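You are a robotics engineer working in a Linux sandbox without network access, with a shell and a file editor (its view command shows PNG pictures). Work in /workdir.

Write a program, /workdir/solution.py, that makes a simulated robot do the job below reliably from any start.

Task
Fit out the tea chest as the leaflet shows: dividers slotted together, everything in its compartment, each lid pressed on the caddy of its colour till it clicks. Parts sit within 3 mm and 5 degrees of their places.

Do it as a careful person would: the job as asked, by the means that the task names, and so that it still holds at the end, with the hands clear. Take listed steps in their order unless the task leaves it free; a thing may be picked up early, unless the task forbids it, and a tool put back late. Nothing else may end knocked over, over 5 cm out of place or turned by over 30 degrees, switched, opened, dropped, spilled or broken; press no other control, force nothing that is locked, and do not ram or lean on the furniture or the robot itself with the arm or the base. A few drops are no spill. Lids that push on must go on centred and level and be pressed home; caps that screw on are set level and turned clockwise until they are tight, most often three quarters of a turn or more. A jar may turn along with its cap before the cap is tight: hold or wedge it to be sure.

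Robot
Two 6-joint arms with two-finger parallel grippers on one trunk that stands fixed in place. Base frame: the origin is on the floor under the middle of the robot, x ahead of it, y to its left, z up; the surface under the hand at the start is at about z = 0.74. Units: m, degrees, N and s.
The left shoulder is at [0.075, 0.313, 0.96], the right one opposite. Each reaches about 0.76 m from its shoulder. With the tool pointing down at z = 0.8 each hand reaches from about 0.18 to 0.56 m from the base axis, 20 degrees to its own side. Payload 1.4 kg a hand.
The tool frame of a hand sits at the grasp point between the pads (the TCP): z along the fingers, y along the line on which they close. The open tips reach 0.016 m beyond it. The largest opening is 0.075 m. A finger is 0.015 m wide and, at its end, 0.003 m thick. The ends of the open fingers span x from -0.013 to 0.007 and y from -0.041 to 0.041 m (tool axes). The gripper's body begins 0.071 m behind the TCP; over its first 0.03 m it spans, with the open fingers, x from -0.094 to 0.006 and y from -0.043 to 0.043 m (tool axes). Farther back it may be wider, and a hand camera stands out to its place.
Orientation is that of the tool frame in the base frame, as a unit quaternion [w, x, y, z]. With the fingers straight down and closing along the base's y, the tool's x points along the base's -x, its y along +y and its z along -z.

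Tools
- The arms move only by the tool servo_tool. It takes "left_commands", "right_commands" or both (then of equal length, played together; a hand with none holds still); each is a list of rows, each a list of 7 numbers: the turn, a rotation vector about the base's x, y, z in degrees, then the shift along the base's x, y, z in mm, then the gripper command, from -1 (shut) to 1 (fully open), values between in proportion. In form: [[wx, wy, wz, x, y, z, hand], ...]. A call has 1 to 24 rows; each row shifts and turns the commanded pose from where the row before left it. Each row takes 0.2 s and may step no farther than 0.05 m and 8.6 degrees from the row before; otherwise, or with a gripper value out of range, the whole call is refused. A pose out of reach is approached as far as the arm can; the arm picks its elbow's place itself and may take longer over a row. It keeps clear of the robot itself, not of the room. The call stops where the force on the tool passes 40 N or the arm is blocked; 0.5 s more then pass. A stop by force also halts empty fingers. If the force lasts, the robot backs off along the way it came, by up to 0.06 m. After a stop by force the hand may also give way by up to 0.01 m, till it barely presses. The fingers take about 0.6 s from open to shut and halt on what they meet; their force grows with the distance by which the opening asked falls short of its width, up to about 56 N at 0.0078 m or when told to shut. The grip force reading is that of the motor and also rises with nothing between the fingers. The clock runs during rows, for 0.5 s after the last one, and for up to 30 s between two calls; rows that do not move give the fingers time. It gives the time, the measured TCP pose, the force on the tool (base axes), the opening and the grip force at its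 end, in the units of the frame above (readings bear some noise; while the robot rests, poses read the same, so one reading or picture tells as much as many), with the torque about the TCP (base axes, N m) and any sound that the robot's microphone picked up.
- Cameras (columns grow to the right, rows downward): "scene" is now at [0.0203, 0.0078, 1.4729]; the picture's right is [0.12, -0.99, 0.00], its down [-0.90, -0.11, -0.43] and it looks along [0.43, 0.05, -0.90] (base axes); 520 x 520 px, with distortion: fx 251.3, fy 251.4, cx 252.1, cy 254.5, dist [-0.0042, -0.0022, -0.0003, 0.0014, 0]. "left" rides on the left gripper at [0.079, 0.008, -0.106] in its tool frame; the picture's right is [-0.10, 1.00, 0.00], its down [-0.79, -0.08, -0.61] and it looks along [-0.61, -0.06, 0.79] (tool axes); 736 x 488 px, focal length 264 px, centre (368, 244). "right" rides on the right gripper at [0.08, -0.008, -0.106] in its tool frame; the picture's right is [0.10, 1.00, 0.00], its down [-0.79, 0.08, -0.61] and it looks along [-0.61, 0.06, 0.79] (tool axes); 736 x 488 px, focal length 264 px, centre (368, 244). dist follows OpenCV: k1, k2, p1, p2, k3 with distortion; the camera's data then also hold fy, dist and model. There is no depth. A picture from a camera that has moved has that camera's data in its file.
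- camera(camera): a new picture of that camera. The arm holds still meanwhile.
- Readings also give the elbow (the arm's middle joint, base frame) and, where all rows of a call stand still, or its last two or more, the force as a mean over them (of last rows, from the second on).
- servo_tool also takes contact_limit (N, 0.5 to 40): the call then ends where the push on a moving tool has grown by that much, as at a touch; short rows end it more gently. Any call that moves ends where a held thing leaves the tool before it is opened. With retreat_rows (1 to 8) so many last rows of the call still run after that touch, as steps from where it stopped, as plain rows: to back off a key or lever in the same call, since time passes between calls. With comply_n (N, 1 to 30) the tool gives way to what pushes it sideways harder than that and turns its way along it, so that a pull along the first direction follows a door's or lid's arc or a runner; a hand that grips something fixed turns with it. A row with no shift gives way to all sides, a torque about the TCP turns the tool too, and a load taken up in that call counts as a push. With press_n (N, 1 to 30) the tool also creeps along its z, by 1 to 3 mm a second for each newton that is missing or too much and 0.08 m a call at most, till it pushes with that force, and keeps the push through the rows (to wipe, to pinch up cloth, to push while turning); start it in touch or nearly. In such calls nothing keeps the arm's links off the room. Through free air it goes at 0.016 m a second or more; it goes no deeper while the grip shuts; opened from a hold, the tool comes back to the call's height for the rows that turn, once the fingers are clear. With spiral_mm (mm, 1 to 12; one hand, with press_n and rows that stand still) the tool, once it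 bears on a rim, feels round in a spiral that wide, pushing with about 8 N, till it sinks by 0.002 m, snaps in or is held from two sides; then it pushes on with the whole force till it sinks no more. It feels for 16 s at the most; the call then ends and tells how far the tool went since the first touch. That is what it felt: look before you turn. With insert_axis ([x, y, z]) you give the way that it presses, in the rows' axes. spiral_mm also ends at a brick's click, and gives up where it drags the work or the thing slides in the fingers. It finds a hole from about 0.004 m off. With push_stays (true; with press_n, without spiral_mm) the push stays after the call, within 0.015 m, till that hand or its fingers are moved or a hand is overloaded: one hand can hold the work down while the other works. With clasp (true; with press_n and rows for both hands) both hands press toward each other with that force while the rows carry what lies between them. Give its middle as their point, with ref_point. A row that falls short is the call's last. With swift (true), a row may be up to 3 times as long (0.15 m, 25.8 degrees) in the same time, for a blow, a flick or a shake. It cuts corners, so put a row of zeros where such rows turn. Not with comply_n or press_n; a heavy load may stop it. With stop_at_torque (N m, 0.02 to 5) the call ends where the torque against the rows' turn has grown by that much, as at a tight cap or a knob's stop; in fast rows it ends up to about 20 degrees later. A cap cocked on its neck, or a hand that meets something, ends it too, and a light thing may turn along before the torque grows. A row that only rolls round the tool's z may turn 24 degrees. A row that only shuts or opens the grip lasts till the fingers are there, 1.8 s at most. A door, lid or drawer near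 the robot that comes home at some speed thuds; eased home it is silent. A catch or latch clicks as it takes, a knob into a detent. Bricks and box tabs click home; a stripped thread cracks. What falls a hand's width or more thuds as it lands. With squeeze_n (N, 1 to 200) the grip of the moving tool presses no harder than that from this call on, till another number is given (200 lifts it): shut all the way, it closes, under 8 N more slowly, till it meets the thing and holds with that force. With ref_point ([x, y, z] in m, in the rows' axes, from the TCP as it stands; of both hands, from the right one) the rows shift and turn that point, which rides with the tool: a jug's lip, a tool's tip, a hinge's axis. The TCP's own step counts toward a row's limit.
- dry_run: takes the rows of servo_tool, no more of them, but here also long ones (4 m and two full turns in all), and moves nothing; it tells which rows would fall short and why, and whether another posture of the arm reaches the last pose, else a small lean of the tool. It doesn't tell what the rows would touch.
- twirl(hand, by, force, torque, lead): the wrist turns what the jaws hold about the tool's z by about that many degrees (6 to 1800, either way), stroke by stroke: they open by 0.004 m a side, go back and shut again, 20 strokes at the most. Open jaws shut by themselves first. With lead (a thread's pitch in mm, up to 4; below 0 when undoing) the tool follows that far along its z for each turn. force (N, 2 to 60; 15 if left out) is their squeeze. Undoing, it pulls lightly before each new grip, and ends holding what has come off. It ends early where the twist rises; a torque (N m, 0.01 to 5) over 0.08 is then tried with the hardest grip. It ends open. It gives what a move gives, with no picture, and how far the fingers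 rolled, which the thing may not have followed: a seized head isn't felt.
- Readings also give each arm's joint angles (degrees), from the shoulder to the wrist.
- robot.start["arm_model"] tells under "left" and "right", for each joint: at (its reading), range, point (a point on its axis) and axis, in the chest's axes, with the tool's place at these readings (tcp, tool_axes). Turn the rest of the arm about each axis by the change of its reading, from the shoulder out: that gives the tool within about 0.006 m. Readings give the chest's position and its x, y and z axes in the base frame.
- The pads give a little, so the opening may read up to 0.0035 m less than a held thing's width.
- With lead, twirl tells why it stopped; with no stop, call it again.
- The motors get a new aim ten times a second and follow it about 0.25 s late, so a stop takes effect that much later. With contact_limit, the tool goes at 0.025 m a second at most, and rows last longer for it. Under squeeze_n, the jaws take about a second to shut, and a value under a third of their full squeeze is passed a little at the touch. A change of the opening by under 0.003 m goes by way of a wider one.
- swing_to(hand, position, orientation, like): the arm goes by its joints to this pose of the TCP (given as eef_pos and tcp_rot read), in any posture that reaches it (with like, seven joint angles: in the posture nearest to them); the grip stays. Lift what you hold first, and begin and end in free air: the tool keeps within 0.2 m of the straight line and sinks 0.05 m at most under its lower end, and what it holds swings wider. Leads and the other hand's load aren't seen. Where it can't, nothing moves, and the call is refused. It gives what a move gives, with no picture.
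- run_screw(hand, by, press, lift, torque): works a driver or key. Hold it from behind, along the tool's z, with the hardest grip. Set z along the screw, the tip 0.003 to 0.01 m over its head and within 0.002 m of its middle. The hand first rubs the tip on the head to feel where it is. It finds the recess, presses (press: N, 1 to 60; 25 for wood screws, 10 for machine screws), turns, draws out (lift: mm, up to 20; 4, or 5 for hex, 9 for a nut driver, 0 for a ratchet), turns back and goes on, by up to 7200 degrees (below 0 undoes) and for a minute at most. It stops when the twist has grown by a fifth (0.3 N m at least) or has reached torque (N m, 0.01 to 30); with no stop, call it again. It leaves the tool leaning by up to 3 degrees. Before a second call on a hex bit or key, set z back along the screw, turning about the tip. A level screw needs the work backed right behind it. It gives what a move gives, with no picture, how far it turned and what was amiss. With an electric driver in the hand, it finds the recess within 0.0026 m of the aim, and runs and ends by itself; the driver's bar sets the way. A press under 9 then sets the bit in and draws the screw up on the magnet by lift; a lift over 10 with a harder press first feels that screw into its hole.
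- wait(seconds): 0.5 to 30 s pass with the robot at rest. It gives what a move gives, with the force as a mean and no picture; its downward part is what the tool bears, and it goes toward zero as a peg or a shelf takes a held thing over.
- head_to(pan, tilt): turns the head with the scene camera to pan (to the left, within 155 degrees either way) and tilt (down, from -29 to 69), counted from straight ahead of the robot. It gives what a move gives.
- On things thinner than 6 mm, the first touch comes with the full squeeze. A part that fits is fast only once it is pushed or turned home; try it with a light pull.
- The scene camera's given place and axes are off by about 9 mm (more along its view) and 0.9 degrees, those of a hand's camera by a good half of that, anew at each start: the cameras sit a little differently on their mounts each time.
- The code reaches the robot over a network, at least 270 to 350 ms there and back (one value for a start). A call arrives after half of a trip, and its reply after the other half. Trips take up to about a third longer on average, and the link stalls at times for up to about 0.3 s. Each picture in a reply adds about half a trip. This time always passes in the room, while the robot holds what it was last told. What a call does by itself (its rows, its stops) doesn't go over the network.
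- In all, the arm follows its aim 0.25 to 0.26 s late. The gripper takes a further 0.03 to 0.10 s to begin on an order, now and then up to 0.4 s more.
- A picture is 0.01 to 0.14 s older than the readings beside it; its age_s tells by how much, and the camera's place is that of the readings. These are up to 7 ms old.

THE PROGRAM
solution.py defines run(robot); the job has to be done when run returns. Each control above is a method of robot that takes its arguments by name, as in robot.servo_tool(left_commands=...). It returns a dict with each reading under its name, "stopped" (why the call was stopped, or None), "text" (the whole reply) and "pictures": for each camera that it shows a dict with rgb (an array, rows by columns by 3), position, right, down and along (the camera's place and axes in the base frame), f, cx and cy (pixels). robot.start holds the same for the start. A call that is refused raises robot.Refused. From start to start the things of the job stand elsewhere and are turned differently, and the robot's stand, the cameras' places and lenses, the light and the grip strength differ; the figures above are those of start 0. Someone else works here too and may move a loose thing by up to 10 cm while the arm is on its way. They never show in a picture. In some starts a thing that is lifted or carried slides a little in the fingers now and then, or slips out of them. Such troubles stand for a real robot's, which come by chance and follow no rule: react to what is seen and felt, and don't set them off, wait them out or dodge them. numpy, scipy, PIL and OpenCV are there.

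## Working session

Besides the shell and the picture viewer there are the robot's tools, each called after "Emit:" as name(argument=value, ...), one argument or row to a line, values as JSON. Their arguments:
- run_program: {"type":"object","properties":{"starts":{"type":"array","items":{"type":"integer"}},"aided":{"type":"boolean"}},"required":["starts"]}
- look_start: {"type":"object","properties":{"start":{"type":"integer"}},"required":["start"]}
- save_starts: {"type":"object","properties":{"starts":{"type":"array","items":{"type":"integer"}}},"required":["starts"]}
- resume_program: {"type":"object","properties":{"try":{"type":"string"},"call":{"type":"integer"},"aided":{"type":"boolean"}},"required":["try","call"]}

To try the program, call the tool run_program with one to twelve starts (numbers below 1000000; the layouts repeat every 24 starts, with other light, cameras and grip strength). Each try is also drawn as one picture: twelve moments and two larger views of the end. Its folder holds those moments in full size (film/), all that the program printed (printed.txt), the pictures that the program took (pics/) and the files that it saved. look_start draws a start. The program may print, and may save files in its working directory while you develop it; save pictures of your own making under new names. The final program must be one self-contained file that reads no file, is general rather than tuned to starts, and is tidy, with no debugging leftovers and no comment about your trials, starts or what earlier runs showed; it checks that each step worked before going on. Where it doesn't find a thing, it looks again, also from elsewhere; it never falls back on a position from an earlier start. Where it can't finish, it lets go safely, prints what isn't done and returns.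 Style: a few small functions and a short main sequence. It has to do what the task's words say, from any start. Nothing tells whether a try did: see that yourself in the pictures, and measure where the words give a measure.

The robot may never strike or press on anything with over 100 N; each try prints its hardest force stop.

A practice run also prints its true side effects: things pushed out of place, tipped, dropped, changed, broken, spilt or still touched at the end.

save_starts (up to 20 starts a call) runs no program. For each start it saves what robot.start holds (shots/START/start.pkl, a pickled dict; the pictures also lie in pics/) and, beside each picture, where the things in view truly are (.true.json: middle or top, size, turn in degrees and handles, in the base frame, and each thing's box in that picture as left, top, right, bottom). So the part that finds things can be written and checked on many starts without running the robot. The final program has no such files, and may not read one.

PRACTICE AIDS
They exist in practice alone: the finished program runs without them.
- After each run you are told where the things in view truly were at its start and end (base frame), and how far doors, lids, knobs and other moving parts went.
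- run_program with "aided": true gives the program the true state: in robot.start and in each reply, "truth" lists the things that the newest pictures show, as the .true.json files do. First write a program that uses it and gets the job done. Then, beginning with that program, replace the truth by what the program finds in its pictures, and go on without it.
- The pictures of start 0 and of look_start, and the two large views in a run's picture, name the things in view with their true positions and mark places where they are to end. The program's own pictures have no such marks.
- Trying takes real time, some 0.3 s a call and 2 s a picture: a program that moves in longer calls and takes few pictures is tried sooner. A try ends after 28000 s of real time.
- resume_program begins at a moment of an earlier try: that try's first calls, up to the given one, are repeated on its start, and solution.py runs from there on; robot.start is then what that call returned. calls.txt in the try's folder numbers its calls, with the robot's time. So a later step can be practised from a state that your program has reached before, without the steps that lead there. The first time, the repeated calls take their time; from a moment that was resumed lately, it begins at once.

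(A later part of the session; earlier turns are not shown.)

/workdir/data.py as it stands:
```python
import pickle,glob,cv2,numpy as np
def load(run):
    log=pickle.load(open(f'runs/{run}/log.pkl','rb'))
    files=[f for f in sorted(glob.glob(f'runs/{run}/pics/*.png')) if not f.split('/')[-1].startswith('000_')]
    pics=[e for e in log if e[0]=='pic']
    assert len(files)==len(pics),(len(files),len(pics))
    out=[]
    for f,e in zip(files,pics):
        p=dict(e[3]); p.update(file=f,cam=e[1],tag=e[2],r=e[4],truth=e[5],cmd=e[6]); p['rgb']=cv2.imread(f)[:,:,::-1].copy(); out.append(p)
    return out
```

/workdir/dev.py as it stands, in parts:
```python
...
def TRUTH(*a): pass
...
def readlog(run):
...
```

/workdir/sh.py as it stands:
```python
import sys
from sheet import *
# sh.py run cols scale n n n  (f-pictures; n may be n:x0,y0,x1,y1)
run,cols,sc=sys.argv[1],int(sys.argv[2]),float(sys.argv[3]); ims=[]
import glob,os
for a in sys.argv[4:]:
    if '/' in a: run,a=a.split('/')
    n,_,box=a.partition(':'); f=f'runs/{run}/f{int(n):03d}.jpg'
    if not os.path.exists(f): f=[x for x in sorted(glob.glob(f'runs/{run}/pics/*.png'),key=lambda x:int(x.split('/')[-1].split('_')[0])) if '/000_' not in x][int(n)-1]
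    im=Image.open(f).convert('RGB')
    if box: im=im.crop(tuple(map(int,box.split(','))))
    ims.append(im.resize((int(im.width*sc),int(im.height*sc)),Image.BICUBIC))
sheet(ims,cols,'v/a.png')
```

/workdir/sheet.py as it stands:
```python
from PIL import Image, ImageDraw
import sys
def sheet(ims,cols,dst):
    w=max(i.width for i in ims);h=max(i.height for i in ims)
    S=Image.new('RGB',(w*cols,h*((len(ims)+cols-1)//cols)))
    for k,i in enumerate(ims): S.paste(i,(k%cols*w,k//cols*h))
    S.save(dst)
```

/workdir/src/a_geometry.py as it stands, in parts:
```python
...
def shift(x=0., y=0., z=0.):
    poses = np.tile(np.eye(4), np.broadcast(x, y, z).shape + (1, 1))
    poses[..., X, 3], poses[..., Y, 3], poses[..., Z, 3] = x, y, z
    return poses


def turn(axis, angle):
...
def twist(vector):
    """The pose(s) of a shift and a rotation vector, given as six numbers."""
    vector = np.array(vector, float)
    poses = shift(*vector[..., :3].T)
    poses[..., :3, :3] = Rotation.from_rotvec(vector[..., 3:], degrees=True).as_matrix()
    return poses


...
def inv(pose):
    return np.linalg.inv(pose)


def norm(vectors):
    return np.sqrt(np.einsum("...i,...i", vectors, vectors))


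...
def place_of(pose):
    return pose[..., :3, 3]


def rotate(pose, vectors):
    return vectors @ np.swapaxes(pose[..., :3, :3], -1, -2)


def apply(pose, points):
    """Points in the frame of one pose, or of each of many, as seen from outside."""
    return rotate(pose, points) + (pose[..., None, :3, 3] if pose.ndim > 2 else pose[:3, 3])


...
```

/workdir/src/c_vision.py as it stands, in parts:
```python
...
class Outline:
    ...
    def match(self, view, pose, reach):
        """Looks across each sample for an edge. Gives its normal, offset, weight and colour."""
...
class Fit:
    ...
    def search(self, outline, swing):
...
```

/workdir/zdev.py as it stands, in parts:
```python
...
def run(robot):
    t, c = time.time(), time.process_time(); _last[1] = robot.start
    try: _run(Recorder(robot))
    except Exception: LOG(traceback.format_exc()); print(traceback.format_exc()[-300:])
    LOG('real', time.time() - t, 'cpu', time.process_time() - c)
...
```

View /workdir/runs/013_start30/film.png

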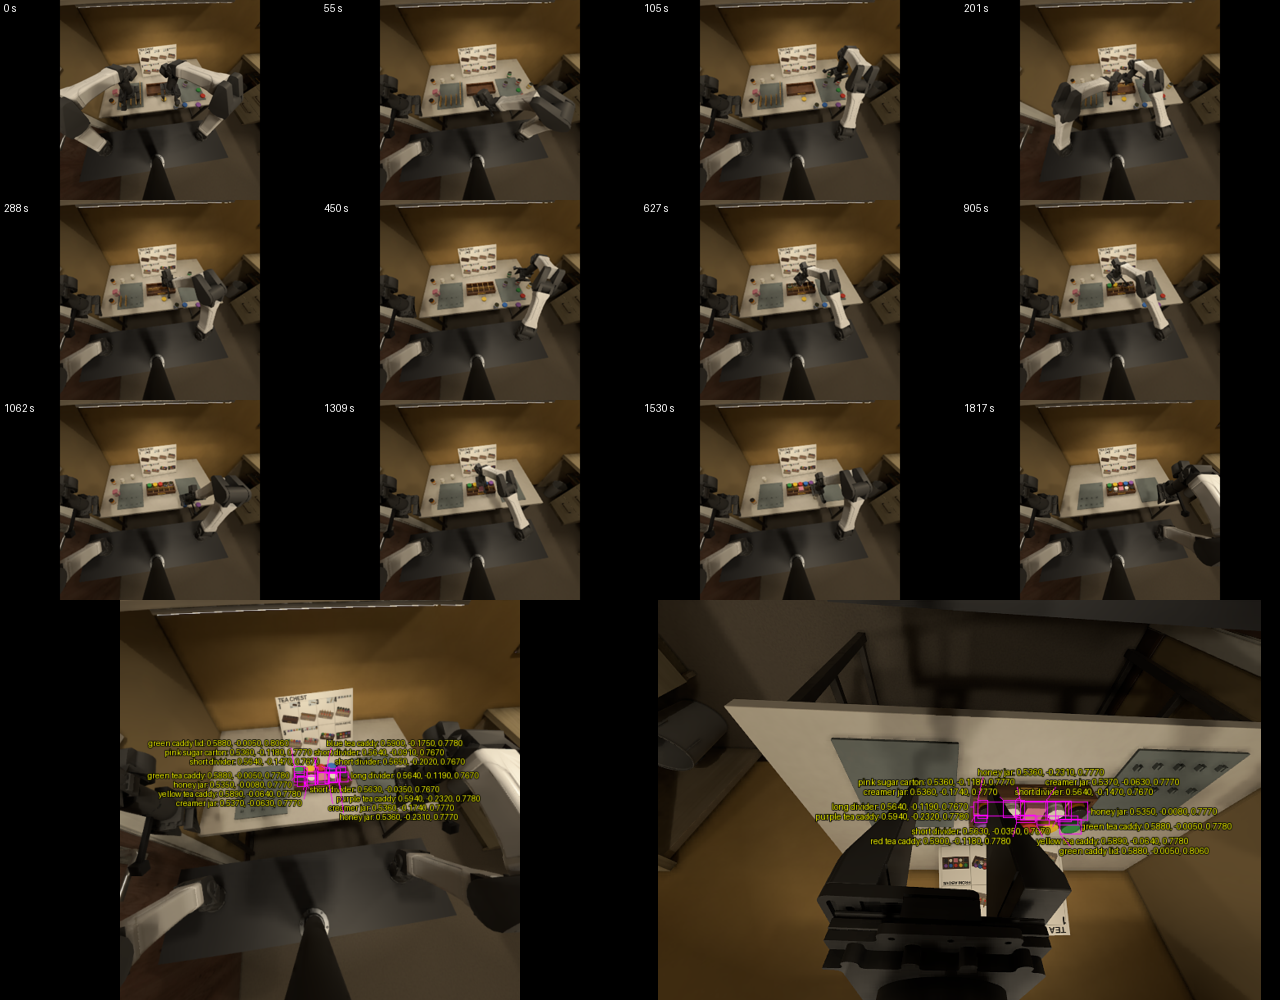

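```bash
cd /workdir && grep -n -E "DONE purple caddy|DONE yellow lid" runs/013_start30/out.txt; awk '/DONE purple caddy/{f=1} /DONE yellow lid/{f=0} f' runs/013_start30/out.txt | grep -v -e examine -e ' survey ' | sed -E "s/  +/ /g; s/\[ /[/g; s/\('long divider'[^)]*\), //; s/ caddy lid//; s/ tea caddy/C/" | cut -c1-200 | head -110
```

```text
589:[373 p122 t696] DONE purple caddy at y = -112 mm 1 1.00
823:[543 p158 t947] DONE yellow lid at y = 56 mm 4 2.50
[373 p122 t696] DONE purple caddy at y = -112 mm 1 1.00
[373 p122 t696] PLAN green lid at y = 112 mm right 7.96
[374 p122 t701] move right 14 miss [-0.76 -0.94 -0.76 -0.25 0.41 -0.05] F [1.9 -1.6 -1. ]
[375 p123 t701] sight green lid [3.34 0.92 6.02 -0.22 1.7 -0.53] q 0.83 1.00 shown 1.00 [0.51 0.36 0.52 0.58 0.38 2.59]
[375 p123 t701] take green lid right 7.72 tilt 33.20 35.00 at [501.53 -516.71 742.27 -0.05 1.8 -8.91]
[376 p123 t705] move right 11 miss [-0.31 1.25 1.44 0.53 -0.16 -0.24] F [0.2 0.6 0.4]
[377 p124 t705] sight green lid [1.69 3.14 1.28 -0.13 -2.01 0.62] q 0.79 0.89 shown 1.00 [0.49 0.33 0.39 0.3 0.27 3.93]
[378 p124 t708] move right 3 miss [1.13 0.33 2.04 -0.04 0.1 0.18] F [-1.3 -0.5 2.8]
[379 p124 t709] gripped green lid 47.80 [1.04 -1.85 1.79 -0.41 -0.15 0.19]
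[380 p124 t715] move right 23 miss [-0.96 -0.41 -2.06 0.02 -0.11 0.15] F [-4.7 -1.6 -0.4]
[381 p125 t715] chest right [0.06 -0.13 -0.03 -0.1 0.01 -0.54] q 0.90 shown 0.23 [0.36 0.34 0.4 0.14 0.14 0.12]
[381 p125 t715] load green lid [-0.34 0.3 -1.53 0.09 -0.28 -0.06] q 0.92 0.92 shown 0.68 [0.42 0.34 0.52 0.42 0.24 0.53]
[381 p125 t715] TRUTH held green lid [24.95 111.23 91.6 0.42 -0.78 38.52] [('greenC', [0.591, -0.007, 0.778], -170.0, 0), ('green', [0.587, -0.01, 0.842], -139.0, 0)]
[381 p125 t715] destination True [591.5 -0.76 797.46 -0.1 0.04 35.83] tilt 34.82 margin 22.80
[381 p125 t715] caddy [-1.42 -0.02 0.55 -1.12 1.48 -0.7 ] q 0.78 0.64 shown 0.58
[382 p125 t717] move right 2 miss [0.37 -0.1 -0.6 -0.11 0.13 -0.33] F [5.2 1.8 0.9]
[383 p126 t717] chest right [-0.75 0.88 0.16 -0.1 -0.01 0.02] q 0.91 shown 0.25 [0.37 0.34 0.39 0.14 0.13 0.13]
[383 p126 t717] load green lid [0.23 0.31 -0.23 0.16 0.01 -0.1 ] q 0.92 0.84 shown 0.68 [0.44 0.34 0.55 0.42 0.25 0.53]
[383 p126 t717] TRUTH held green lid [25.71 109.01 74.39 -0.04 0.13 35.43] [('greenC', [0.591, -0.007, 0.778], -170.0, 0), ('green', [0.588, -0.012, 0.825], -142.0, 1)]
[384 p126 t720] nudge [0.02 -0.27 1.56 -0.15 0.25 -0.22]
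[384 p126 t720] TRUTH over green lid [25.13 110.75 73.25 -0.06 0.29 35.54] [('greenC', [0.591, -0.007, 0.778], -170.0, 0), ('green', [0.587, -0.011, 0.824], -142.0, 1)]
[385 p126 t722] lean right 8 miss [3.84 3.75 6.05 0.7 -1.06 0.49] F [-11.6 -6.4 1.2] [0.01, -0.1, -0.01]
[385 p126 t722] on caddy [2.93 1.68 7.12 -0.05 -1.27 0.49]
[385 p126 t722] TRUTH on green lid [29.4 115.07 64.82 0.34 -1.24 36.24] [('greenC', [0.593, -0.006, 0.779], -170.0, 3), ('green', [0.592, -0.007, 0.816], -141.0, 1)]
[386 p126 t725] press 6 miss [0.86 2.66 -4.47 0.14 -0.14 0.52] F [0. -0.2 7.9] False
[386 p126 t725] pressed [-0.49 2.59 -3.45 0.03 -0.2 0.52]
[387 p126 t727] TEXT heard: snap
[387 p126 t727] press 12 miss [-0.58 2.91 -7.92 0.35 -0.07 0.59] F [-0.2 0. 16.4] True
[387 p126 t727] pressed [-1.49 3.72 -6.9 0.24 -0.26 0.59]
[388 p126 t729] lean right 1 miss [2.54 2.08 -2.29 0.26 -0.6 0.63] F [8.4 3.3 0.8] [-0.02, 0.08, 0.0]
[389 p127 t729] chest right [-0.06 -0.03 -0.08 0.04 -0.05 0.04] q 0.82 shown 0.26 [0.36 0.33 0.36 0.13 0.13 0.12]
[390 p127 t731] nudge [-0.03 1.03 -0.55 -0.18 -0.13 0.28]
[391 p127 t732] nudge [0.17 0.62 -1.15 -0.18 -0.13 0.28]
[392 p127 t733] nudge [1.46 -1.15 -0.71 0.05 -0.13 -0.04]
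[393 p127 t734] nudge [-0.05 0.49 -3.04 0.07 -0.23 -0.05]
[394 p127 t735] nudge [-0.16 0.5 -2.73 0.08 -0.27 -0.01]
[395 p127 t736] nudge [0. -0.01 2.28 -0.21 0.28 -0.08]
[395 p127 t736] release [-0.12 -0.01 3.77 -0. 0.35 -0.08]
[397 p127 t739] move right 3 miss [-4.32 -2.2 -3.44 -0.24 1.09 -0.39] F [-11.9 -6.1 -1.5]
[398 p128 t739] chest right [1.16 -0.92 -1.26 0.71 -0.04 0.52] q 0.95 shown 0.24 [0.35 0.34 0.39 0.14 0.14 0.12]
[398 p128 t739] sight green lid [-2.92 -2.31 -0.61 -0.96 0.05 -7.1 ] q 0.69 0.90 shown 0.79 [0.83 0.35 0.53 0.32 0.28 1.89]
[398 p128 t739] TRUTH stowed green lid [24.96 109.64 57.12 -0.93 0.27 28.65] [('greenC', [0.59, -0.009, 0.778], -169.0, 0), ('green', [0.59, -0.009, 0.806], -142.0, 0)]
[398 p128 t739] PLAN green lid at y = 112 mm right 8.53
[399 p128 t743] move right 4 miss [-0.33 0.82 -0.98 0.01 0.34 0.06] F [3.2 1.6 -0.1]
[400 p129 t743] sight green lid [4.88 3. -2.96 0.31 0.1 -0.56] q 0.82 1.00 shown 0.67 [0.75 0.37 0.5 0.3 0.3 3.92]
[400 p129 t743] take green lid right 8.82 tilt 34.96 35.00 at [592.56 -0.76 794.27 0.08 0.07 28.74]
[401 p129 t746] move right 2 miss [-0.93 0.12 -1.02 -0.3 -0.05 0.06] F [-13.5 -9.3 -0.1]
[402 p130 t746] sight green lid [-1.28 2.11 -0.12 0.36 -0.68 -0.15] q 0.86 0.98 shown 0.65 [0.79 0.34 0.46 0.36 0.32 3.97]
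[403 p130 t747] nudge [0.66 -1.15 -4.25 -0.43 0.37 0.11]
[404 p130 t748] nudge [-0.57 -1.18 -6.02 -0.33 0.41 0.15]
[405 p130 t749] nudge [0.02 -0.15 -1.44 0.17 0.13 -0.33]
[406 p130 t751] move right 3 miss [-0.74 0.01 1.97 0.15 -0.03 -0.1 ] F [-6.9 -3.9 1.8]
[407 p130 t753] gripped green lid 47.90 [-0.12 0.8 2.3 0.01 -0.35 -0.14]
[407 p130 t753] destination False [591.28 1.35 794.14 0.21 -0.71 37.05] tilt 36.01 margin 28.45
[408 p131 t753] chest right [-0.67 1.3 -1.62 0.56 0.05 0.18] q 0.93 shown 0.26 [0.34 0.33 0.35 0.12 0.12 0.12]
[409 p131 t755] nudge [0.52 1.17 -3.47 -0.11 -0.47 -0.01]
[410 p131 t756] nudge [0.82 0.29 -3.43 -0.08 -0.2 0. ]
[411 p131 t757] nudge [1.44 -0.27 -2.01 -0.16 0.04 -0.02]
[412 p131 t758] nudge [0.84 0.81 -2.23 -0.15 0.01 0.02]
[413 p131 t759] nudge [0.52 0.4 -2.03 -0.08 -0.2 0. ]
[414 p131 t761] nudge [0.01 -0.18 -1.51 -0.12 -0.1 0.01]
[414 p131 t761] release [-0.1 -0.22 -0. -0.15 -0.01 0.01]
[416 p131 t764] move right 4 miss [-4.87 -1.09 -0.34 -0.08 0.84 0.15] F [-0.5 -1.1 -0.2]
[417 p132 t764] chest right [-0.48 -0.11 -1.51 0.75 0.03 0.13] q 0.93 shown 0.25 [0.35 0.34 0.39 0.14 0.14 0.12]
[417 p132 t764] sight green lid [-3.18 -1.43 -0.61 -0.82 -0.06 -6.57] q 0.68 0.88 shown 0.76 [0.86 0.34 0.54 0.32 0.28 1.7 ]
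[417 p132 t764] TRUTH stowed green lid [24.84 110.37 57.11 -0.83 0.13 29.84] [('greenC', [0.589, -0.009, 0.778], -169.0, 0), ('green', [0.589, -0.009, 0.806], -141.0, 0)]
[417 p132 t764] PLAN green lid at y = 112 mm right 12.68
[418 p132 t769] move right 5 miss [-0.06 0.12 0.43 0.2 0.3 -0.01] F [-3.9 -2. -0.3]
[419 p133 t769] sight green lid [5.26 3.45 -3.55 0.23 0.05 -0.16] q 0.90 1.00 shown 0.67 [0.72 0.43 0.5 0.29 0.29 3.9 ]
[419 p133 t769] take green lid right 13.48 tilt 35.10 35.00 at [591.14 1.69 793.47 0.14 -0.04 30.64]
[420 p133 t772] move right 5 miss [-1.83 -0.09 -2.96 -0.14 0.1 0.21] F [4.4 1.5 1.1]
[421 p134 t772] sight green lid [-1.48 -0.85 1.4 0.17 -0.26 0.08] q 0.81 0.97 shown 0.64 [0.74 0.34 0.43 0.29 0.26 3.97]
[422 p134 t774] nudge [-0.26 0.94 -3.34 -0.32 0.37 0.13]
[423 p134 t775] nudge [0.02 0.62 -4.56 -0.28 0.03 -0.03]
[424 p134 t776] nudge [0.11 -0.66 -4.32 -0.21 0.17 0.01]
[425 p134 t777] nudge [-0.09 0.14 -3.02 -0.11 0.21 0.04]
[426 p134 t778] nudge [-0.19 0.06 -1.51 -0.11 0.21 0.04]
[427 p134 t780] move right 3 miss [-0.14 0.55 5.99 0.1 -0.21 -0.16] F [0. -0.6 1.3]
[428 p134 t781] nudge [-0.75 0.1 0.9 -0.04 -0.11 -0.22]
[429 p134 t783] gripped green lid 47.50 [-0.36 0.19 0.71 0.11 -0.21 -0.16]
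[429 p134 t783] destination False [589.65 0.83 794.87 0.22 -0.37 38.72] tilt 35.64 margin 28.68
[430 p135 t783] chest right [0.06 -0.74 -1.79 0.57 0.07 -0.02] q 0.92 shown 0.26 [0.35 0.33 0.35 0.12 0.12 0.12]
[431 p135 t785] nudge [0.43 1.1 -3.52 -0.29 -0.38 -0.14]
[432 p135 t786] nudge [1.11 0.03 -3.12 -0. 0.06 0.12]
[433 p135 t787] nudge [0.91 0.13 -3.22 -0. 0.06 0.12]
[434 p135 t788] nudge [1.02 0.14 -2.44 -0.11 0.02 0.08]
[435 p135 t789] nudge [-0.81 1.4 -3.24 0.04 -0.19 0.24]
[436 p135 t790] nudge [0.92 -1.6 0.66 -0.2 -0.05 -0.37]
[436 p135 t790] release [-0.31 -1.92 2.17 -0.19 0.08 -0.37]
[438 p135 t794] move right 4 miss [-3.21 -1.27 -1.64 -0.27 1.05 0.09] F [0.3 0.5 -0.6]
[439 p136 t794] chest right [0.97 -1.51 -1.18 0.7 -0.11 -0.08] q 0.93 shown 0.26 [0.35 0.34 0.39 0.14 0.14 0.12]
[439 p136 t794] sight green lid [-3.86 -1.08 -0.65 -0.83 0.08 -7.29] q 0.67 0.89 shown 0.77 [0.85 0.35 0.53 0.32 0.29 1.9 ]
[439 p136 t794] TRUTH stowed green lid [25.05 109.27 57.07 -0.81 0.28 30.47] [('greenC', [0.588, -0.01, 0.778], -169.0, 0), ('green', [0.588, -0.01, 0.806], -141.0, 0)]
[439 p136 t794] PLAN green lid at y = 112 mm left 15.28
[440 p136 t800] move right 19 miss [-0.56 0.79 2.8 -0.23 -0.03 -0.48] F [0.6 0.5 1.5]
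[441 p136 t806] move left 20 miss [1.92 -2.8 2.68 -0.24 -0.3 -0.46] F [-2.9 1.4 -1.2]
[442 p137 t806] sight green lid [3.87 -4.76 -4.64 0.21 0.32 0.28] q 0.94 1.00 shown 0.64 [0.39 0.67 0.5 0.28 0.28 3.85]
[442 p137 t806] take green lid left 16.70 tilt 34.76 35.00 at [591.09 -9.85 792.64 0.15 0.24 31.62]
[443 p137 t808] move left 2 miss [0.81 2.22 -0.19 0.08 0.12 0.38] F [4. -3.1 1. ]
[444 p138 t808] sight green lid [-0.06 1.48 0.89 0.14 -0.25 0.3 ] q 0.81 1.00 shown 0.64 [0.75 0.34 0.47 0.27 0.28 3.97]
[445 p138 t811] move left 3 miss [-0.32 -0.99 0.62 0.19 -0.41 -0.11] F [14.1 -7.1 -0.8]
[446 p138 t813] gripped green lid 47.70 [-2.51 0.1 -2.54 0.52 0.08 -0.1 ]
[446 p138 t813] destination False [591.03 -8.37 793.52 0.2 0.1 -45.62] tilt 34.41 margin 13.02
[447 p139 t813] chest left [-2.55 -0.43 -0.14 0.1 0.17 -0.29] q 0.93 shown 0.63 [0.33 0.32 0.32 0.1 0.12 0.11]
[448 p139 t814] nudge [2.63 -4.03 -4.64 0.11 -0.8 0.29]
[449 p139 t815] nudge [1.7 -0.36 -2.99 -0.13 -0.49 -0.2 ]
[450 p139 t817] nudge [1.7 0.93 -3.07 0.02 -0.25 0.09]
[451 p139 t818] nudge [1.31 0.1 4.02 0.04 -0.01 -0.07]
[452 p139 t819] nudge [0.91 -0.39 3.23 0.14 -0.06 -0.03]
[453 p139 t820] nudge [0.91 -0.18 -0.17 0.04 -0.29 -0.05]
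```

```bash
cd /workdir && python3 sh.py 013_start30 2 1 125 126 127 128
```

```text
(no output)
```

View /workdir/v/a.png

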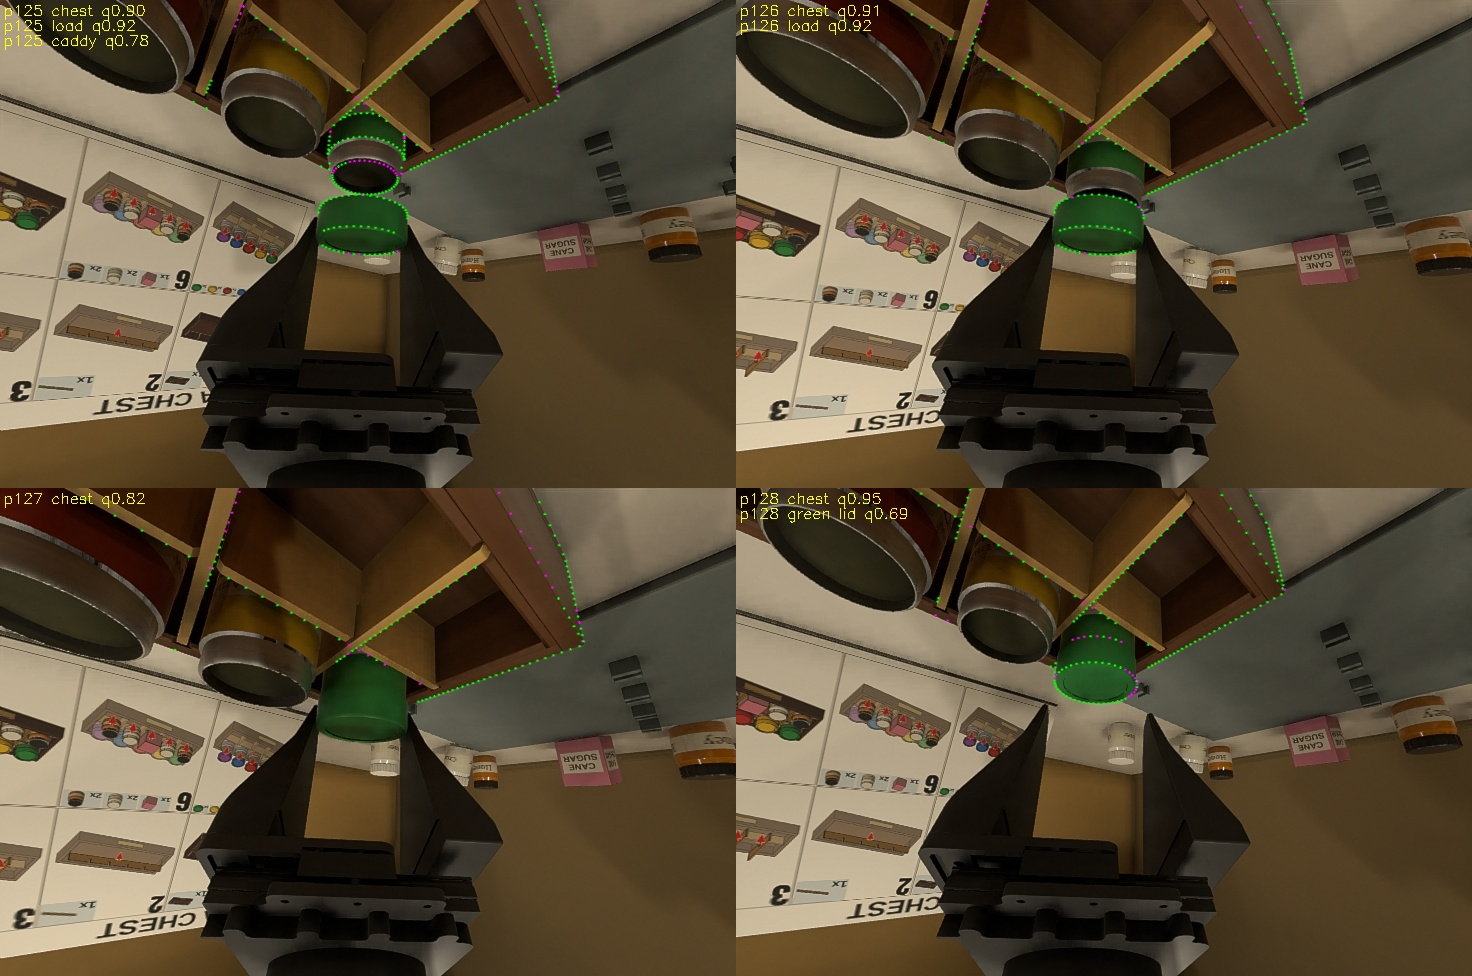

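```bash
cd /workdir && cat > ev.py <<'E'
# ev.py runprefix : errors of estimates against truth
from dev import *
def chest_of(T):
    D=[t for t in T if 'divider' in t['name']]
    if len(D)<5 or max(abs(t['centre'][2]-.767) for t in D)>.002: return None
    S=np.array(sorted([t['centre'][:2] for t in D if 'short' in t['name']],key=lambda c:c[1]))*1000; Lg=[t for t in D if 'long' in t['name']][0]
    if abs(Lg['yaw'])<45 or abs(np.diff(S[:,1])-56).max()>4: return None
    yaw=np.mean([(t['yaw']+45)%90-45 for t in D]+[-np.degrees(np.polyfit(S[:,1],S[:,0],1)[0])]*3); c=(S.sum(0)+np.array(Lg['centre'][:2])*1000)/5
    return shift(*c,740)@turn(Z,yaw)
def tname(colour,kind): return {'caddy':colour+' tea caddy','lid':colour+' caddy lid','jar':'honey jar' if colour=='amber' else 'creamer jar','carton':'pink sugar carton'}[kind]
def rows(run):
    L=readlog(run); tilt=0
    for l in open(f'runs/{run}/out.txt'):
        m=re.search(r'destination.*tilt ([\d.]+)',l)
        if m: tilt=float(m[1])
        m=re.match(r'\[(\d+) p(\d+) .*TRUTH (\w+) (\w+) (caddy|lid|jar|carton) \[(.*?)\]',l)
        if not m: continue
        T=L[int(m[1])][2].get('truth') or []; C=chest_of(T); est=np.array(m[6].split(),float)
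        if C is None: continue
        name=tname(m[4],'caddy' if m[5]=='lid' and m[3]=='stowed' else m[5]); P=[apply(inv(C),np.array(t['centre'])*1000) for t in T if t['name']==name]
        if not P: continue
        p=min(P,key=lambda p:norm(p[:2]-est[:2])); h={'lid':8,'caddy':30,'jar':29,'carton':29}[m[5]]
        mid=place_of(twist(est)@shift(z=h)); d=mid-p
        if m[5]=='lid' and m[3]=='stowed': d[2]-=28
        seat=np.array([np.sign(p[0])*28,round(p[1]/56)*56])
        yield dict(run=run,call=int(m[1]),pic=int(m[2]),tag=m[3],colour=m[4],kind=m[5],tilt=tilt,err=rotate(turn(Z,-est[5]),d),true=p[:2]-seat,est=mid[:2]-seat,head=est[5],z=mid[2])
if __name__=='__main__':
    R=[r for run in sorted(glob.glob(f'runs/{sys.argv[1]}*')) for r in rows(run[5:])]
    pickle.dump(R,open('/tmp/ev.pkl','wb'))
    for kind in('caddy','lid','jar','carton'):
        for tag in('held','over','stowed'):
            for lo,hi in((0,17),(17,27),(27,90)):
                E=np.array([r['err'] for r in R if (r['kind'],r['tag'])==(kind,tag) and lo<=r['tilt']<hi and norm(r['err'])<15])
                if len(E)>1: print(kind,tag,lo,len(E),'mean',E.mean(0),'sd',E.std(0),'| true off rms',np.sqrt(np.mean([norm(r['true'])**2 for r in R if (r['kind'],r['tag'])==(kind,tag) and lo<=r['tilt']<hi])).round(1))
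E
timeout 500 python3 ev.py 013
```

```text
caddy held 0 16 mean [0.64 0.04 0.5 ] sd [0.62 0.53 0.56] | true off rms 6.6
caddy held 17 29 mean [0.74 0.07 0.44] sd [0.66 0.37 0.69] | true off rms 5.1
caddy held 27 28 mean [0.95 0.01 0.22] sd [0.57 0.4  0.53] | true off rms 4.7
caddy stowed 0 7 mean [ 0.43  0.23 -0.22] sd [0.51 0.39 0.2 ] | true off rms 1.6
caddy stowed 17 16 mean [ 0.75 -0.26 -0.14] sd [0.46 0.46 0.2 ] | true off rms 1.4
caddy stowed 27 12 mean [ 1.08 -0.13 -0.15] sd [0.5  0.44 0.23] | true off rms 1.5
lid held 0 16 mean [ 3.38 -0.48 -4.65] sd [1.2  0.39 1.82] | true off rms 5.2
lid held 17 4 mean [ 4.23  0.08 -4.32] sd [0.38 0.66 1.83] | true off rms 7.3
lid over 0 7 mean [ 2.71 -0.22 -4.95] sd [1.97 0.86 2.26] | true off rms 4.1
lid stowed 0 33 mean [-0.18  0.02 -0.57] sd [0.55 0.36 0.08] | true off rms 2.8
lid stowed 17 43 mean [ 0.38  0.02 -0.66] sd [0.54 0.45 0.07] | true off rms 3.7
lid stowed 27 34 mean [ 0.7  -0.01 -0.75] sd [0.51 0.52 0.08] | true off rms 3.6
jar held 0 35 mean [ 0.93 -0.08 -2.31] sd [0.89 0.59 1.92] | true off rms 4.1
jar held 17 21 mean [ 0.62 -0.36 -1.77] sd [1.23 0.57 2.77] | true off rms 7.5
jar held 27 22 mean [ 0.64 -0.16 -2.09] sd [1.   0.59 3.12] | true off rms 5.2
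jar stowed 0 31 mean [-0.19  0.27 -0.44] sd [0.73 0.55 0.28] | true off rms 3.1
jar stowed 17 21 mean [-0.6  -0.1  -0.63] sd [0.68 0.29 0.17] | true off rms 2.5
jar stowed 27 14 mean [-0.3  -0.13 -0.66] sd [0.56 0.37 0.19] | true off rms 2.1
carton held 0 14 mean [-0.11 -0.5  -1.19] sd [0.53 0.48 0.39] | true off rms 4.4
carton held 17 2 mean [-0.4   0.28 -0.93] sd [0.45 0.04 0.21] | true off rms 2.7
carton held 27 2 mean [-0.63 -0.42 -1.01] sd [0.54 0.33 0.36] | true off rms 5.3
carton stowed 0 6 mean [ 0.05 -0.13 -1.1 ] sd [0.37 0.22 0.21] | true off rms 0.9
```

```bash
cd /workdir && ls && wc -l src/*.py && cat src/a_geometry.py src/b_shapes.py
```

```text
__pycache__
cams.pkl
crop.py
data.py
dev.py
ed.py
ev.py
fit0.py
fit2.pkl
kin.py
lagdata.py
layouts.pkl
lg.sh
lib0.py
lids.pkl
m1.py
m2.py
m3.py
mk.sh
mock.py
mock2.py
old
pics
prof.py
rp.py
runs
sh.py
sheet.py
shots
solution.py
src
start0
t1.py
t2.py
t3.py
t4.py
t5.py
t6.py
t7.py
t7all.sh
t8.py
t9.py
ta.py
tb.py
tc.py
td.py
te.py
tf.py
v
zdev.py
  151 src/a_geometry.py
  174 src/b_shapes.py
  301 src/c_vision.py
  240 src/d_arm.py
  153 src/e_survey.py
  150 src/f_detect.py
  114 src/g_plan.py
  186 src/h_bench.py
  200 src/i_skills.py
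  112 src/z_main.py
 1781 total
"""Fits out the tea chest: dividers, caddies, lids, then the jars and the carton.

Lengths are in mm, angles in degrees, and a pose is a 4 x 4 matrix in the base frame.
The arms' readings are only roughly true, so each arm is first calibrated against the
chest, and every grasp and placement is then aimed from pictures of the hand cameras.
"""
import contextlib
import copy
import itertools

import cv2
import numpy as np
from scipy.optimize import least_squares
from scipy.spatial.transform import Rotation

cv2.setNumThreads(1)
X, Y, Z = 0, 1, 2
RANDOM = np.random.default_rng(1)


class Setback(Exception):
    """A step did not work out and has to be planned anew."""


# ---------------------------------------------------------------- geometry

def shift(x=0., y=0., z=0.):
    poses = np.tile(np.eye(4), np.broadcast(x, y, z).shape + (1, 1))
    poses[..., X, 3], poses[..., Y, 3], poses[..., Z, 3] = x, y, z
    return poses


def turn(axis, angle):
    angle = np.radians(angle)
    a, b = (axis + 1) % 3, (axis + 2) % 3
    poses = np.tile(np.eye(4), angle.shape + (1, 1))
    poses[..., a, a] = poses[..., b, b] = np.cos(angle)
    poses[..., b, a], poses[..., a, b] = np.sin(angle), -np.sin(angle)
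    return poses


def twist(vector):
    """The pose(s) of a shift and a rotation vector, given as six numbers."""
    vector = np.array(vector, float)
    poses = shift(*vector[..., :3].T)
    poses[..., :3, :3] = Rotation.from_rotvec(vector[..., 3:], degrees=True).as_matrix()
    return poses


def untwist(pose):
    rotation = Rotation.from_matrix(pose[..., :3, :3]).as_rotvec(degrees=True)
    return np.concatenate([pose[..., :3, 3], rotation], -1)


def inv(pose):
    return np.linalg.inv(pose)


def norm(vectors):
    return np.sqrt(np.einsum("...i,...i", vectors, vectors))


def unit(vectors):
    return vectors / np.maximum(norm(vectors), 1e-9)[..., None]


def place_of(pose):
    return pose[..., :3, 3]


def rotate(pose, vectors):
    return vectors @ np.swapaxes(pose[..., :3, :3], -1, -2)


def apply(pose, points):
    """Points in the frame of one pose, or of each of many, as seen from outside."""
    return rotate(pose, points) + (pose[..., None, :3, 3] if pose.ndim > 2 else pose[:3, 3])


def step_between(a, b):
    """The shift and the rotation vector, in base axes, that lead from pose a to pose b."""
    return np.concatenate([place_of(b) - place_of(a), untwist(b @ inv(a))[..., 3:]], -1)


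def stepped(pose, step):
    return shift(*(place_of(pose) + step[:3])) @ twist([0, 0, 0, *step[3:]]) \
        @ shift(*-place_of(pose)) @ pose


def heading_of(pose):
    return np.degrees(np.arctan2(pose[..., Y, X], pose[..., X, X]))


def lean_of(pose):
    return np.degrees(np.arccos(np.clip(pose[..., Z, Z], -1, 1)))


def grid(*axes):
    """All combinations of the values, as one flat array for each axis."""
    return [values.ravel() for values in np.meshgrid(*axes, indexing="ij")]


def pointing(heading, tilt):
    """The tool's attitude with the fingers tilted from straight down toward a heading."""
    return turn(Z, heading) @ turn(Y, 180. - np.asarray(tilt))


# ---------------------------------------------------------------- kinematics

LOWEST = np.array([-148., -88, 2, -88, 2, -118])
HIGHEST = np.array([173., 118, 175, 88, 178, 118])
UPPER_ARM, FOREARM, WRIST = 264., np.hypot(60, 245), 74.
ELBOW_BEND = np.degrees(np.arctan2(60, 245))
HAND = (44., 0., 166.3)


def shoulder(side):
    return np.array([60., 300. * side, 960.])


def forward(side, joints):
    q = np.moveaxis(joints, -1, 0)
    return (shift(*shoulder(side)) @ turn(Z, -side * q[0]) @ shift(x=20)
            @ turn(Y, q[1]) @ shift(z=UPPER_ARM) @ turn(Y, q[2]) @ shift(-60, 0, 245)
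            @ turn(Y, q[3]) @ shift(z=WRIST) @ turn(X, -side * q[4]) @ turn(Y, q[5])
            @ turn(X, 90. * side) @ shift(*HAND))


def inverse(side, tool):
    """Joint angles for the tool pose(s), and by how many mm the arm could stretch farther."""
    wrist = place_of(tool @ inv(shift(*HAND))) - shoulder(side)
    bearing = np.degrees(np.arctan2(wrist[..., Y], wrist[..., X]))
    m = turn(Z, -bearing) @ tool @ turn(X, -90. * side)
    pitch = np.arctan2(-side * m[..., 0, 1], -side * m[..., 2, 1]) % (2 * np.pi)
    swing = np.arccos(np.clip(m[..., 1, 1], -1, 1))
    roll = np.arctan2(-side * m[..., 1, 0], side * m[..., 1, 2])
    out = norm(wrist[..., :2]) - 20 - WRIST * np.sin(pitch)
    up = wrist[..., Z] - WRIST * np.cos(pitch)
    span = np.hypot(out, up)
    cosine = (span ** 2 - UPPER_ARM ** 2 - FOREARM ** 2) / (2 * UPPER_ARM * FOREARM)
    bend = np.arccos(np.clip(cosine, -1, 1))
    lift = np.arctan2(out, up) - np.arctan2(FOREARM * np.sin(bend),
                                            UPPER_ARM + FOREARM * np.cos(bend))
    elbow = bend + np.radians(ELBOW_BEND)
    rest = np.degrees([lift, elbow, pitch - lift - elbow, swing, roll])
    return np.stack([-side * bearing, *rest], -1), UPPER_ARM + FOREARM - span


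def jacobian(side, joints):
    """The tool's shift and turn for one degree of each joint, as columns."""
    return step_between(forward(side, joints), forward(side, joints + .01 * np.eye(6))).T / .01


# ---------------------------------------------------------------- shapes

# Colours as hue, its spread, and the ranges of saturation and of brightness (table = 1).
COLOURS = {
    "brown": (25, 9, (.17, .8), (.04, .85)), "wood": (44, 6, (.35, 1.15), (.15, 1.6)),
    "green": (136, 22, (.3, 9), (.08, 9)), "yellow": (55, 7, (.85, 9), (.15, 9)),
    "red": (4, 9, (.55, 9), (.15, 9)), "blue": (211, 16, (.35, 9), (.08, 9)),
    "purple": (280, 18, (.25, 9), (.08, 9)), "pink": (-24, 13, (.2, .75), (.2, 9)),
    "amber": (41, 7, (.95, 9), (.15, 9)), "dark": (0, 999, (-1, .6), (-1, .33)),
    "white": (0, 999, (-1, .2), (.4, 9)), "honey": (39, 6, (.5, 9), (.15, 9)),
    "grey": (0, 999, (-1, .45), (-1, .52)),
}
EDGE_STEP = 3.
CIRCLE = turn(Z, np.arange(0, 360, 8))[:, :3, X]


def samples(points, along, outward, colour):
    """Edge samples as rows: point, direction, the side facing out, and the colour inside."""
    rows = np.empty((len(points), 10))
    rows[:, :3], rows[:, 3:6], rows[:, 6:9] = points, along, outward
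    rows[:, 9] = list(COLOURS).index(colour) if colour else -1
    return [rows]


def line(start, end, outward, colour=None, step=EDGE_STEP):
    span = np.subtract(end, start)
    count = int(np.clip(norm(span) / step, 2, 50))
    return samples(start + np.outer((np.arange(count) + .5) / count, span), unit(span), outward, colour)


def box_edges(eye, low, high, colour):
    """The edges of a box that show from the eye; those of its outline bear its colour."""
    corners, edges = np.array([low, high], float), []
    for along, i, j in itertools.product(range(3), (0, 1), (0, 1)):
        a, b = (along + 1) % 3, (along + 2) % 3
        ends, outward = corners.copy(), np.zeros(3)
        ends[:, a], ends[:, b] = corners[i, a], corners[j, b]
        outward[a], outward[b] = 2 * i - 1, 2 * j - 1
        ray = eye - ends.mean(0)
        widths = (ray * outward)[[a, b]] * (corners[1] - corners[0])[[b, a]] / (ray @ ray)
        if widths.min() > .012:
            edges += line(*ends, outward, step=2 * EDGE_STEP)
        elif widths.max() > 0 > widths.min():
            edges += line(*ends, outward, colour)
    return edges


def rim_edges(eye, radius, height, up, colour, cap=None, flat=True):
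    """The circle that ends a cylinder at its top (up = 1) or foot; if flat, an end face shows."""
    points, along = CIRCLE * radius + [0, 0, height], np.cross([0, 0, 1], CIRCLE)
    near = np.sum((eye - points) * CIRCLE, 1) > 0
    if not flat or (eye[Z] - height) * up <= 0:
        return samples(points[near], along[near], (0, 0, up), colour)
    return (samples(points[near], along[near], CIRCLE[near], None if cap == colour else cap)
            + samples(points[~near], along[~near], CIRCLE[~near], cap))


def wall_edges(eye, radius, low, high, colour):
    """The two straight outlines of a cylinder."""
    if norm(eye[:2]) < 1.2 * radius:
        return []
    edges, spread = [], np.arccos(radius / norm(eye[:2]))
    for angle in np.arctan2(eye[Y], eye[X]) + np.array([spread, -spread]):
        radial = np.array([np.cos(angle), np.sin(angle), 0])
        edges += line(radial * radius + [0, 0, low], radial * radius + [0, 0, high], radial, colour)
    return edges


def band_edges(eye, radius, low, high, colour):
    return (wall_edges(eye, radius, low, high, colour)
            + rim_edges(eye, radius, low, -1, colour, flat=False)
            + rim_edges(eye, radius, high, 1, colour, flat=False))


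def chest_edges(eye, colour):
    edges = box_edges(eye, (-64.85, -149, 0), (64.85, 149, 45.2), colour)
    if -65 - eye[X] > .25 * norm(eye) ** 2 / 200:
        corners = np.array([(-65.6, y, z) for y, z in ((-40, 11.6), (40, 11.6), (40, 34.7), (-40, 34.7))])
        for start, end in zip(corners, np.roll(corners, 1, 0)):
            edges += line(start, end, (start + end) / 2 - corners.mean(0), "wood")
    return edges


def long_edges(eye, colour):
    return box_edges(eye, (-141.5, -2, 0), (141.5, 2, 38), colour)


def short_edges(eye, colour):
    return box_edges(eye, (-57.5, -2, 0), (57.5, 2, 38), colour)


def carton_edges(eye, colour):
    return box_edges(eye, (-23.3, -23.3, 0), (23.3, 23.3, 57.8), colour)


def lid_edges(eye, colour):
    return (wall_edges(eye, 24.5, 0, 15, colour) + rim_edges(eye, 24.5, 0, -1, colour, colour)
            + rim_edges(eye, 24.1, 15.7, 1, colour, colour))


def caddy_edges(eye, colour):
    return (rim_edges(eye, 23, 0, -1, colour) + wall_edges(eye, 23, 1, 9, colour)
            + rim_edges(eye, 23, 10, 1, colour, flat=False) + wall_edges(eye, 23, 11, 32, None)
            + band_edges(eye, 23, 32.5, 47.5, colour) + wall_edges(eye, 21.45, 50, 58, None)
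            + rim_edges(eye, 19.3, 59.3, 1, None, "dark"))


def jar_edges(eye, colour):
    body, cap, top = ("honey", "dark", "grey") if colour == "amber" else (colour,) * 3
    label = (rim_edges(eye, 21, 11, 1, body, flat=False)
             + rim_edges(eye, 21, 31, -1, body, flat=False)) if colour == "amber" else []
    return (rim_edges(eye, 21, 1.2, -1, body, body) + wall_edges(eye, 21, 1, 10, body) + label
            + wall_edges(eye, 21, 11, 31, None) + wall_edges(eye, 21, 32, 41, body)
            + rim_edges(eye, 20.3, 45.5, -1, cap, flat=False) + wall_edges(eye, 20.3, 46, 57, cap)
            + rim_edges(eye, 20.4, 57.5, 1, top, top))


# Each kind's edges, its size, and whether it is round. Its origin is the middle of its foot.
KINDS = {
    "chest": (chest_edges, (130, 298, 45), False),
    "long divider": (long_edges, (283, 4, 38), False),
    "short divider": (short_edges, (115, 4, 38), False),
    "carton": (carton_edges, (47, 47, 58), False),
    "caddy": (caddy_edges, (46, 46, 60), True),
    "lid": (lid_edges, (49, 49, 16), True),
    "jar": (jar_edges, (42, 42, 58), True),
}

# A finger's cross-sections: place along the tool's z, back edge along x, thickness.
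FINGER = np.array([(16, -3, 2.9), (0, -17, 5.7), (-10.6, -28, 7.6), (-36, -53, 18.3),
                   (-46.5, -71, 22.6), (-58, -94, 23.5), (-70, -94, 24)])
FINGER_FRONT = 6.9
FULL_OPENING = 75.


def finger_sections(opening):
    """The corners of both fingers' cross-sections, as [finger, section, corner, xyz]."""
    return np.array([[[(x, side * (opening / 2 + y), z)
                       for x in (FINGER_FRONT, back) for y in (0, thickness)]
                      for z, back, thickness in FINGER] for side in (-1, 1)])


def finger_edges(opening):
    """The fingers' outlines as their own camera sees them."""
    edges = []
    for side, finger in zip((-1, 1), finger_sections(opening)):
        edges += line(finger[0, 1], finger[2, 1], (0, side, 0), "dark", 2)
        edges += line(finger[2, 1], finger[4, 1], (0, side, 0), "dark")
        edges += line((-14.5, side * opening / 2, 3), (-46, side * (opening / 2 + 2.2), -28),
                      (0, -side, 0), "dark")
    return edges


def hand_points(opening):
    """Points on the fingers, the gripper's body, the wrist and the camera, in the tool frame."""
    sections = finger_sections(opening)
    tips = [sections[:, 0] + share * (sections[:, 1] - sections[:, 0]) for share in (.3, .6)]
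    sections = np.concatenate([np.stack(tips, 1), sections, (sections[:, 2:3] + sections[:, 3:4]) / 2], 1)
    middles = (sections[:, :, :2] + sections[:, :, 2:]) / 2
    body = grid((-94, -44, 7), (-44, 0, 44), (-71, -100))
    wrist = grid((-76, -12), (-32, 32), (-150, -200))
    camera = grid((66, 94), (-22, 22), (-98, -128))
    return np.vstack([sections.reshape(-1, 3), middles.reshape(-1, 3), *map(np.transpose, (body, wrist, camera))])


def hand_solids(tool, opening):
    """Boxes that hold a hand, to tell what it hides and where another hand cannot go."""
    boxes = [((-44, 0, -86), (51, 45, 17)), ((-44, 0, -170), (34, 34, 70)), ((45, 0, -116), (50, 22, 18))]
    for (tip, _, _), (root, back, thickness) in zip(FINGER[:-1], FINGER[1:]):
        boxes += [(((FINGER_FRONT + back) / 2, side * (opening + thickness) / 2, (tip + root) / 2),
                   ((FINGER_FRONT - back) / 2, thickness / 2, (tip - root) / 2)) for side in (-1, 1)]
    return [(tool @ shift(*at), np.array(half), False) for at, half in boxes]
```

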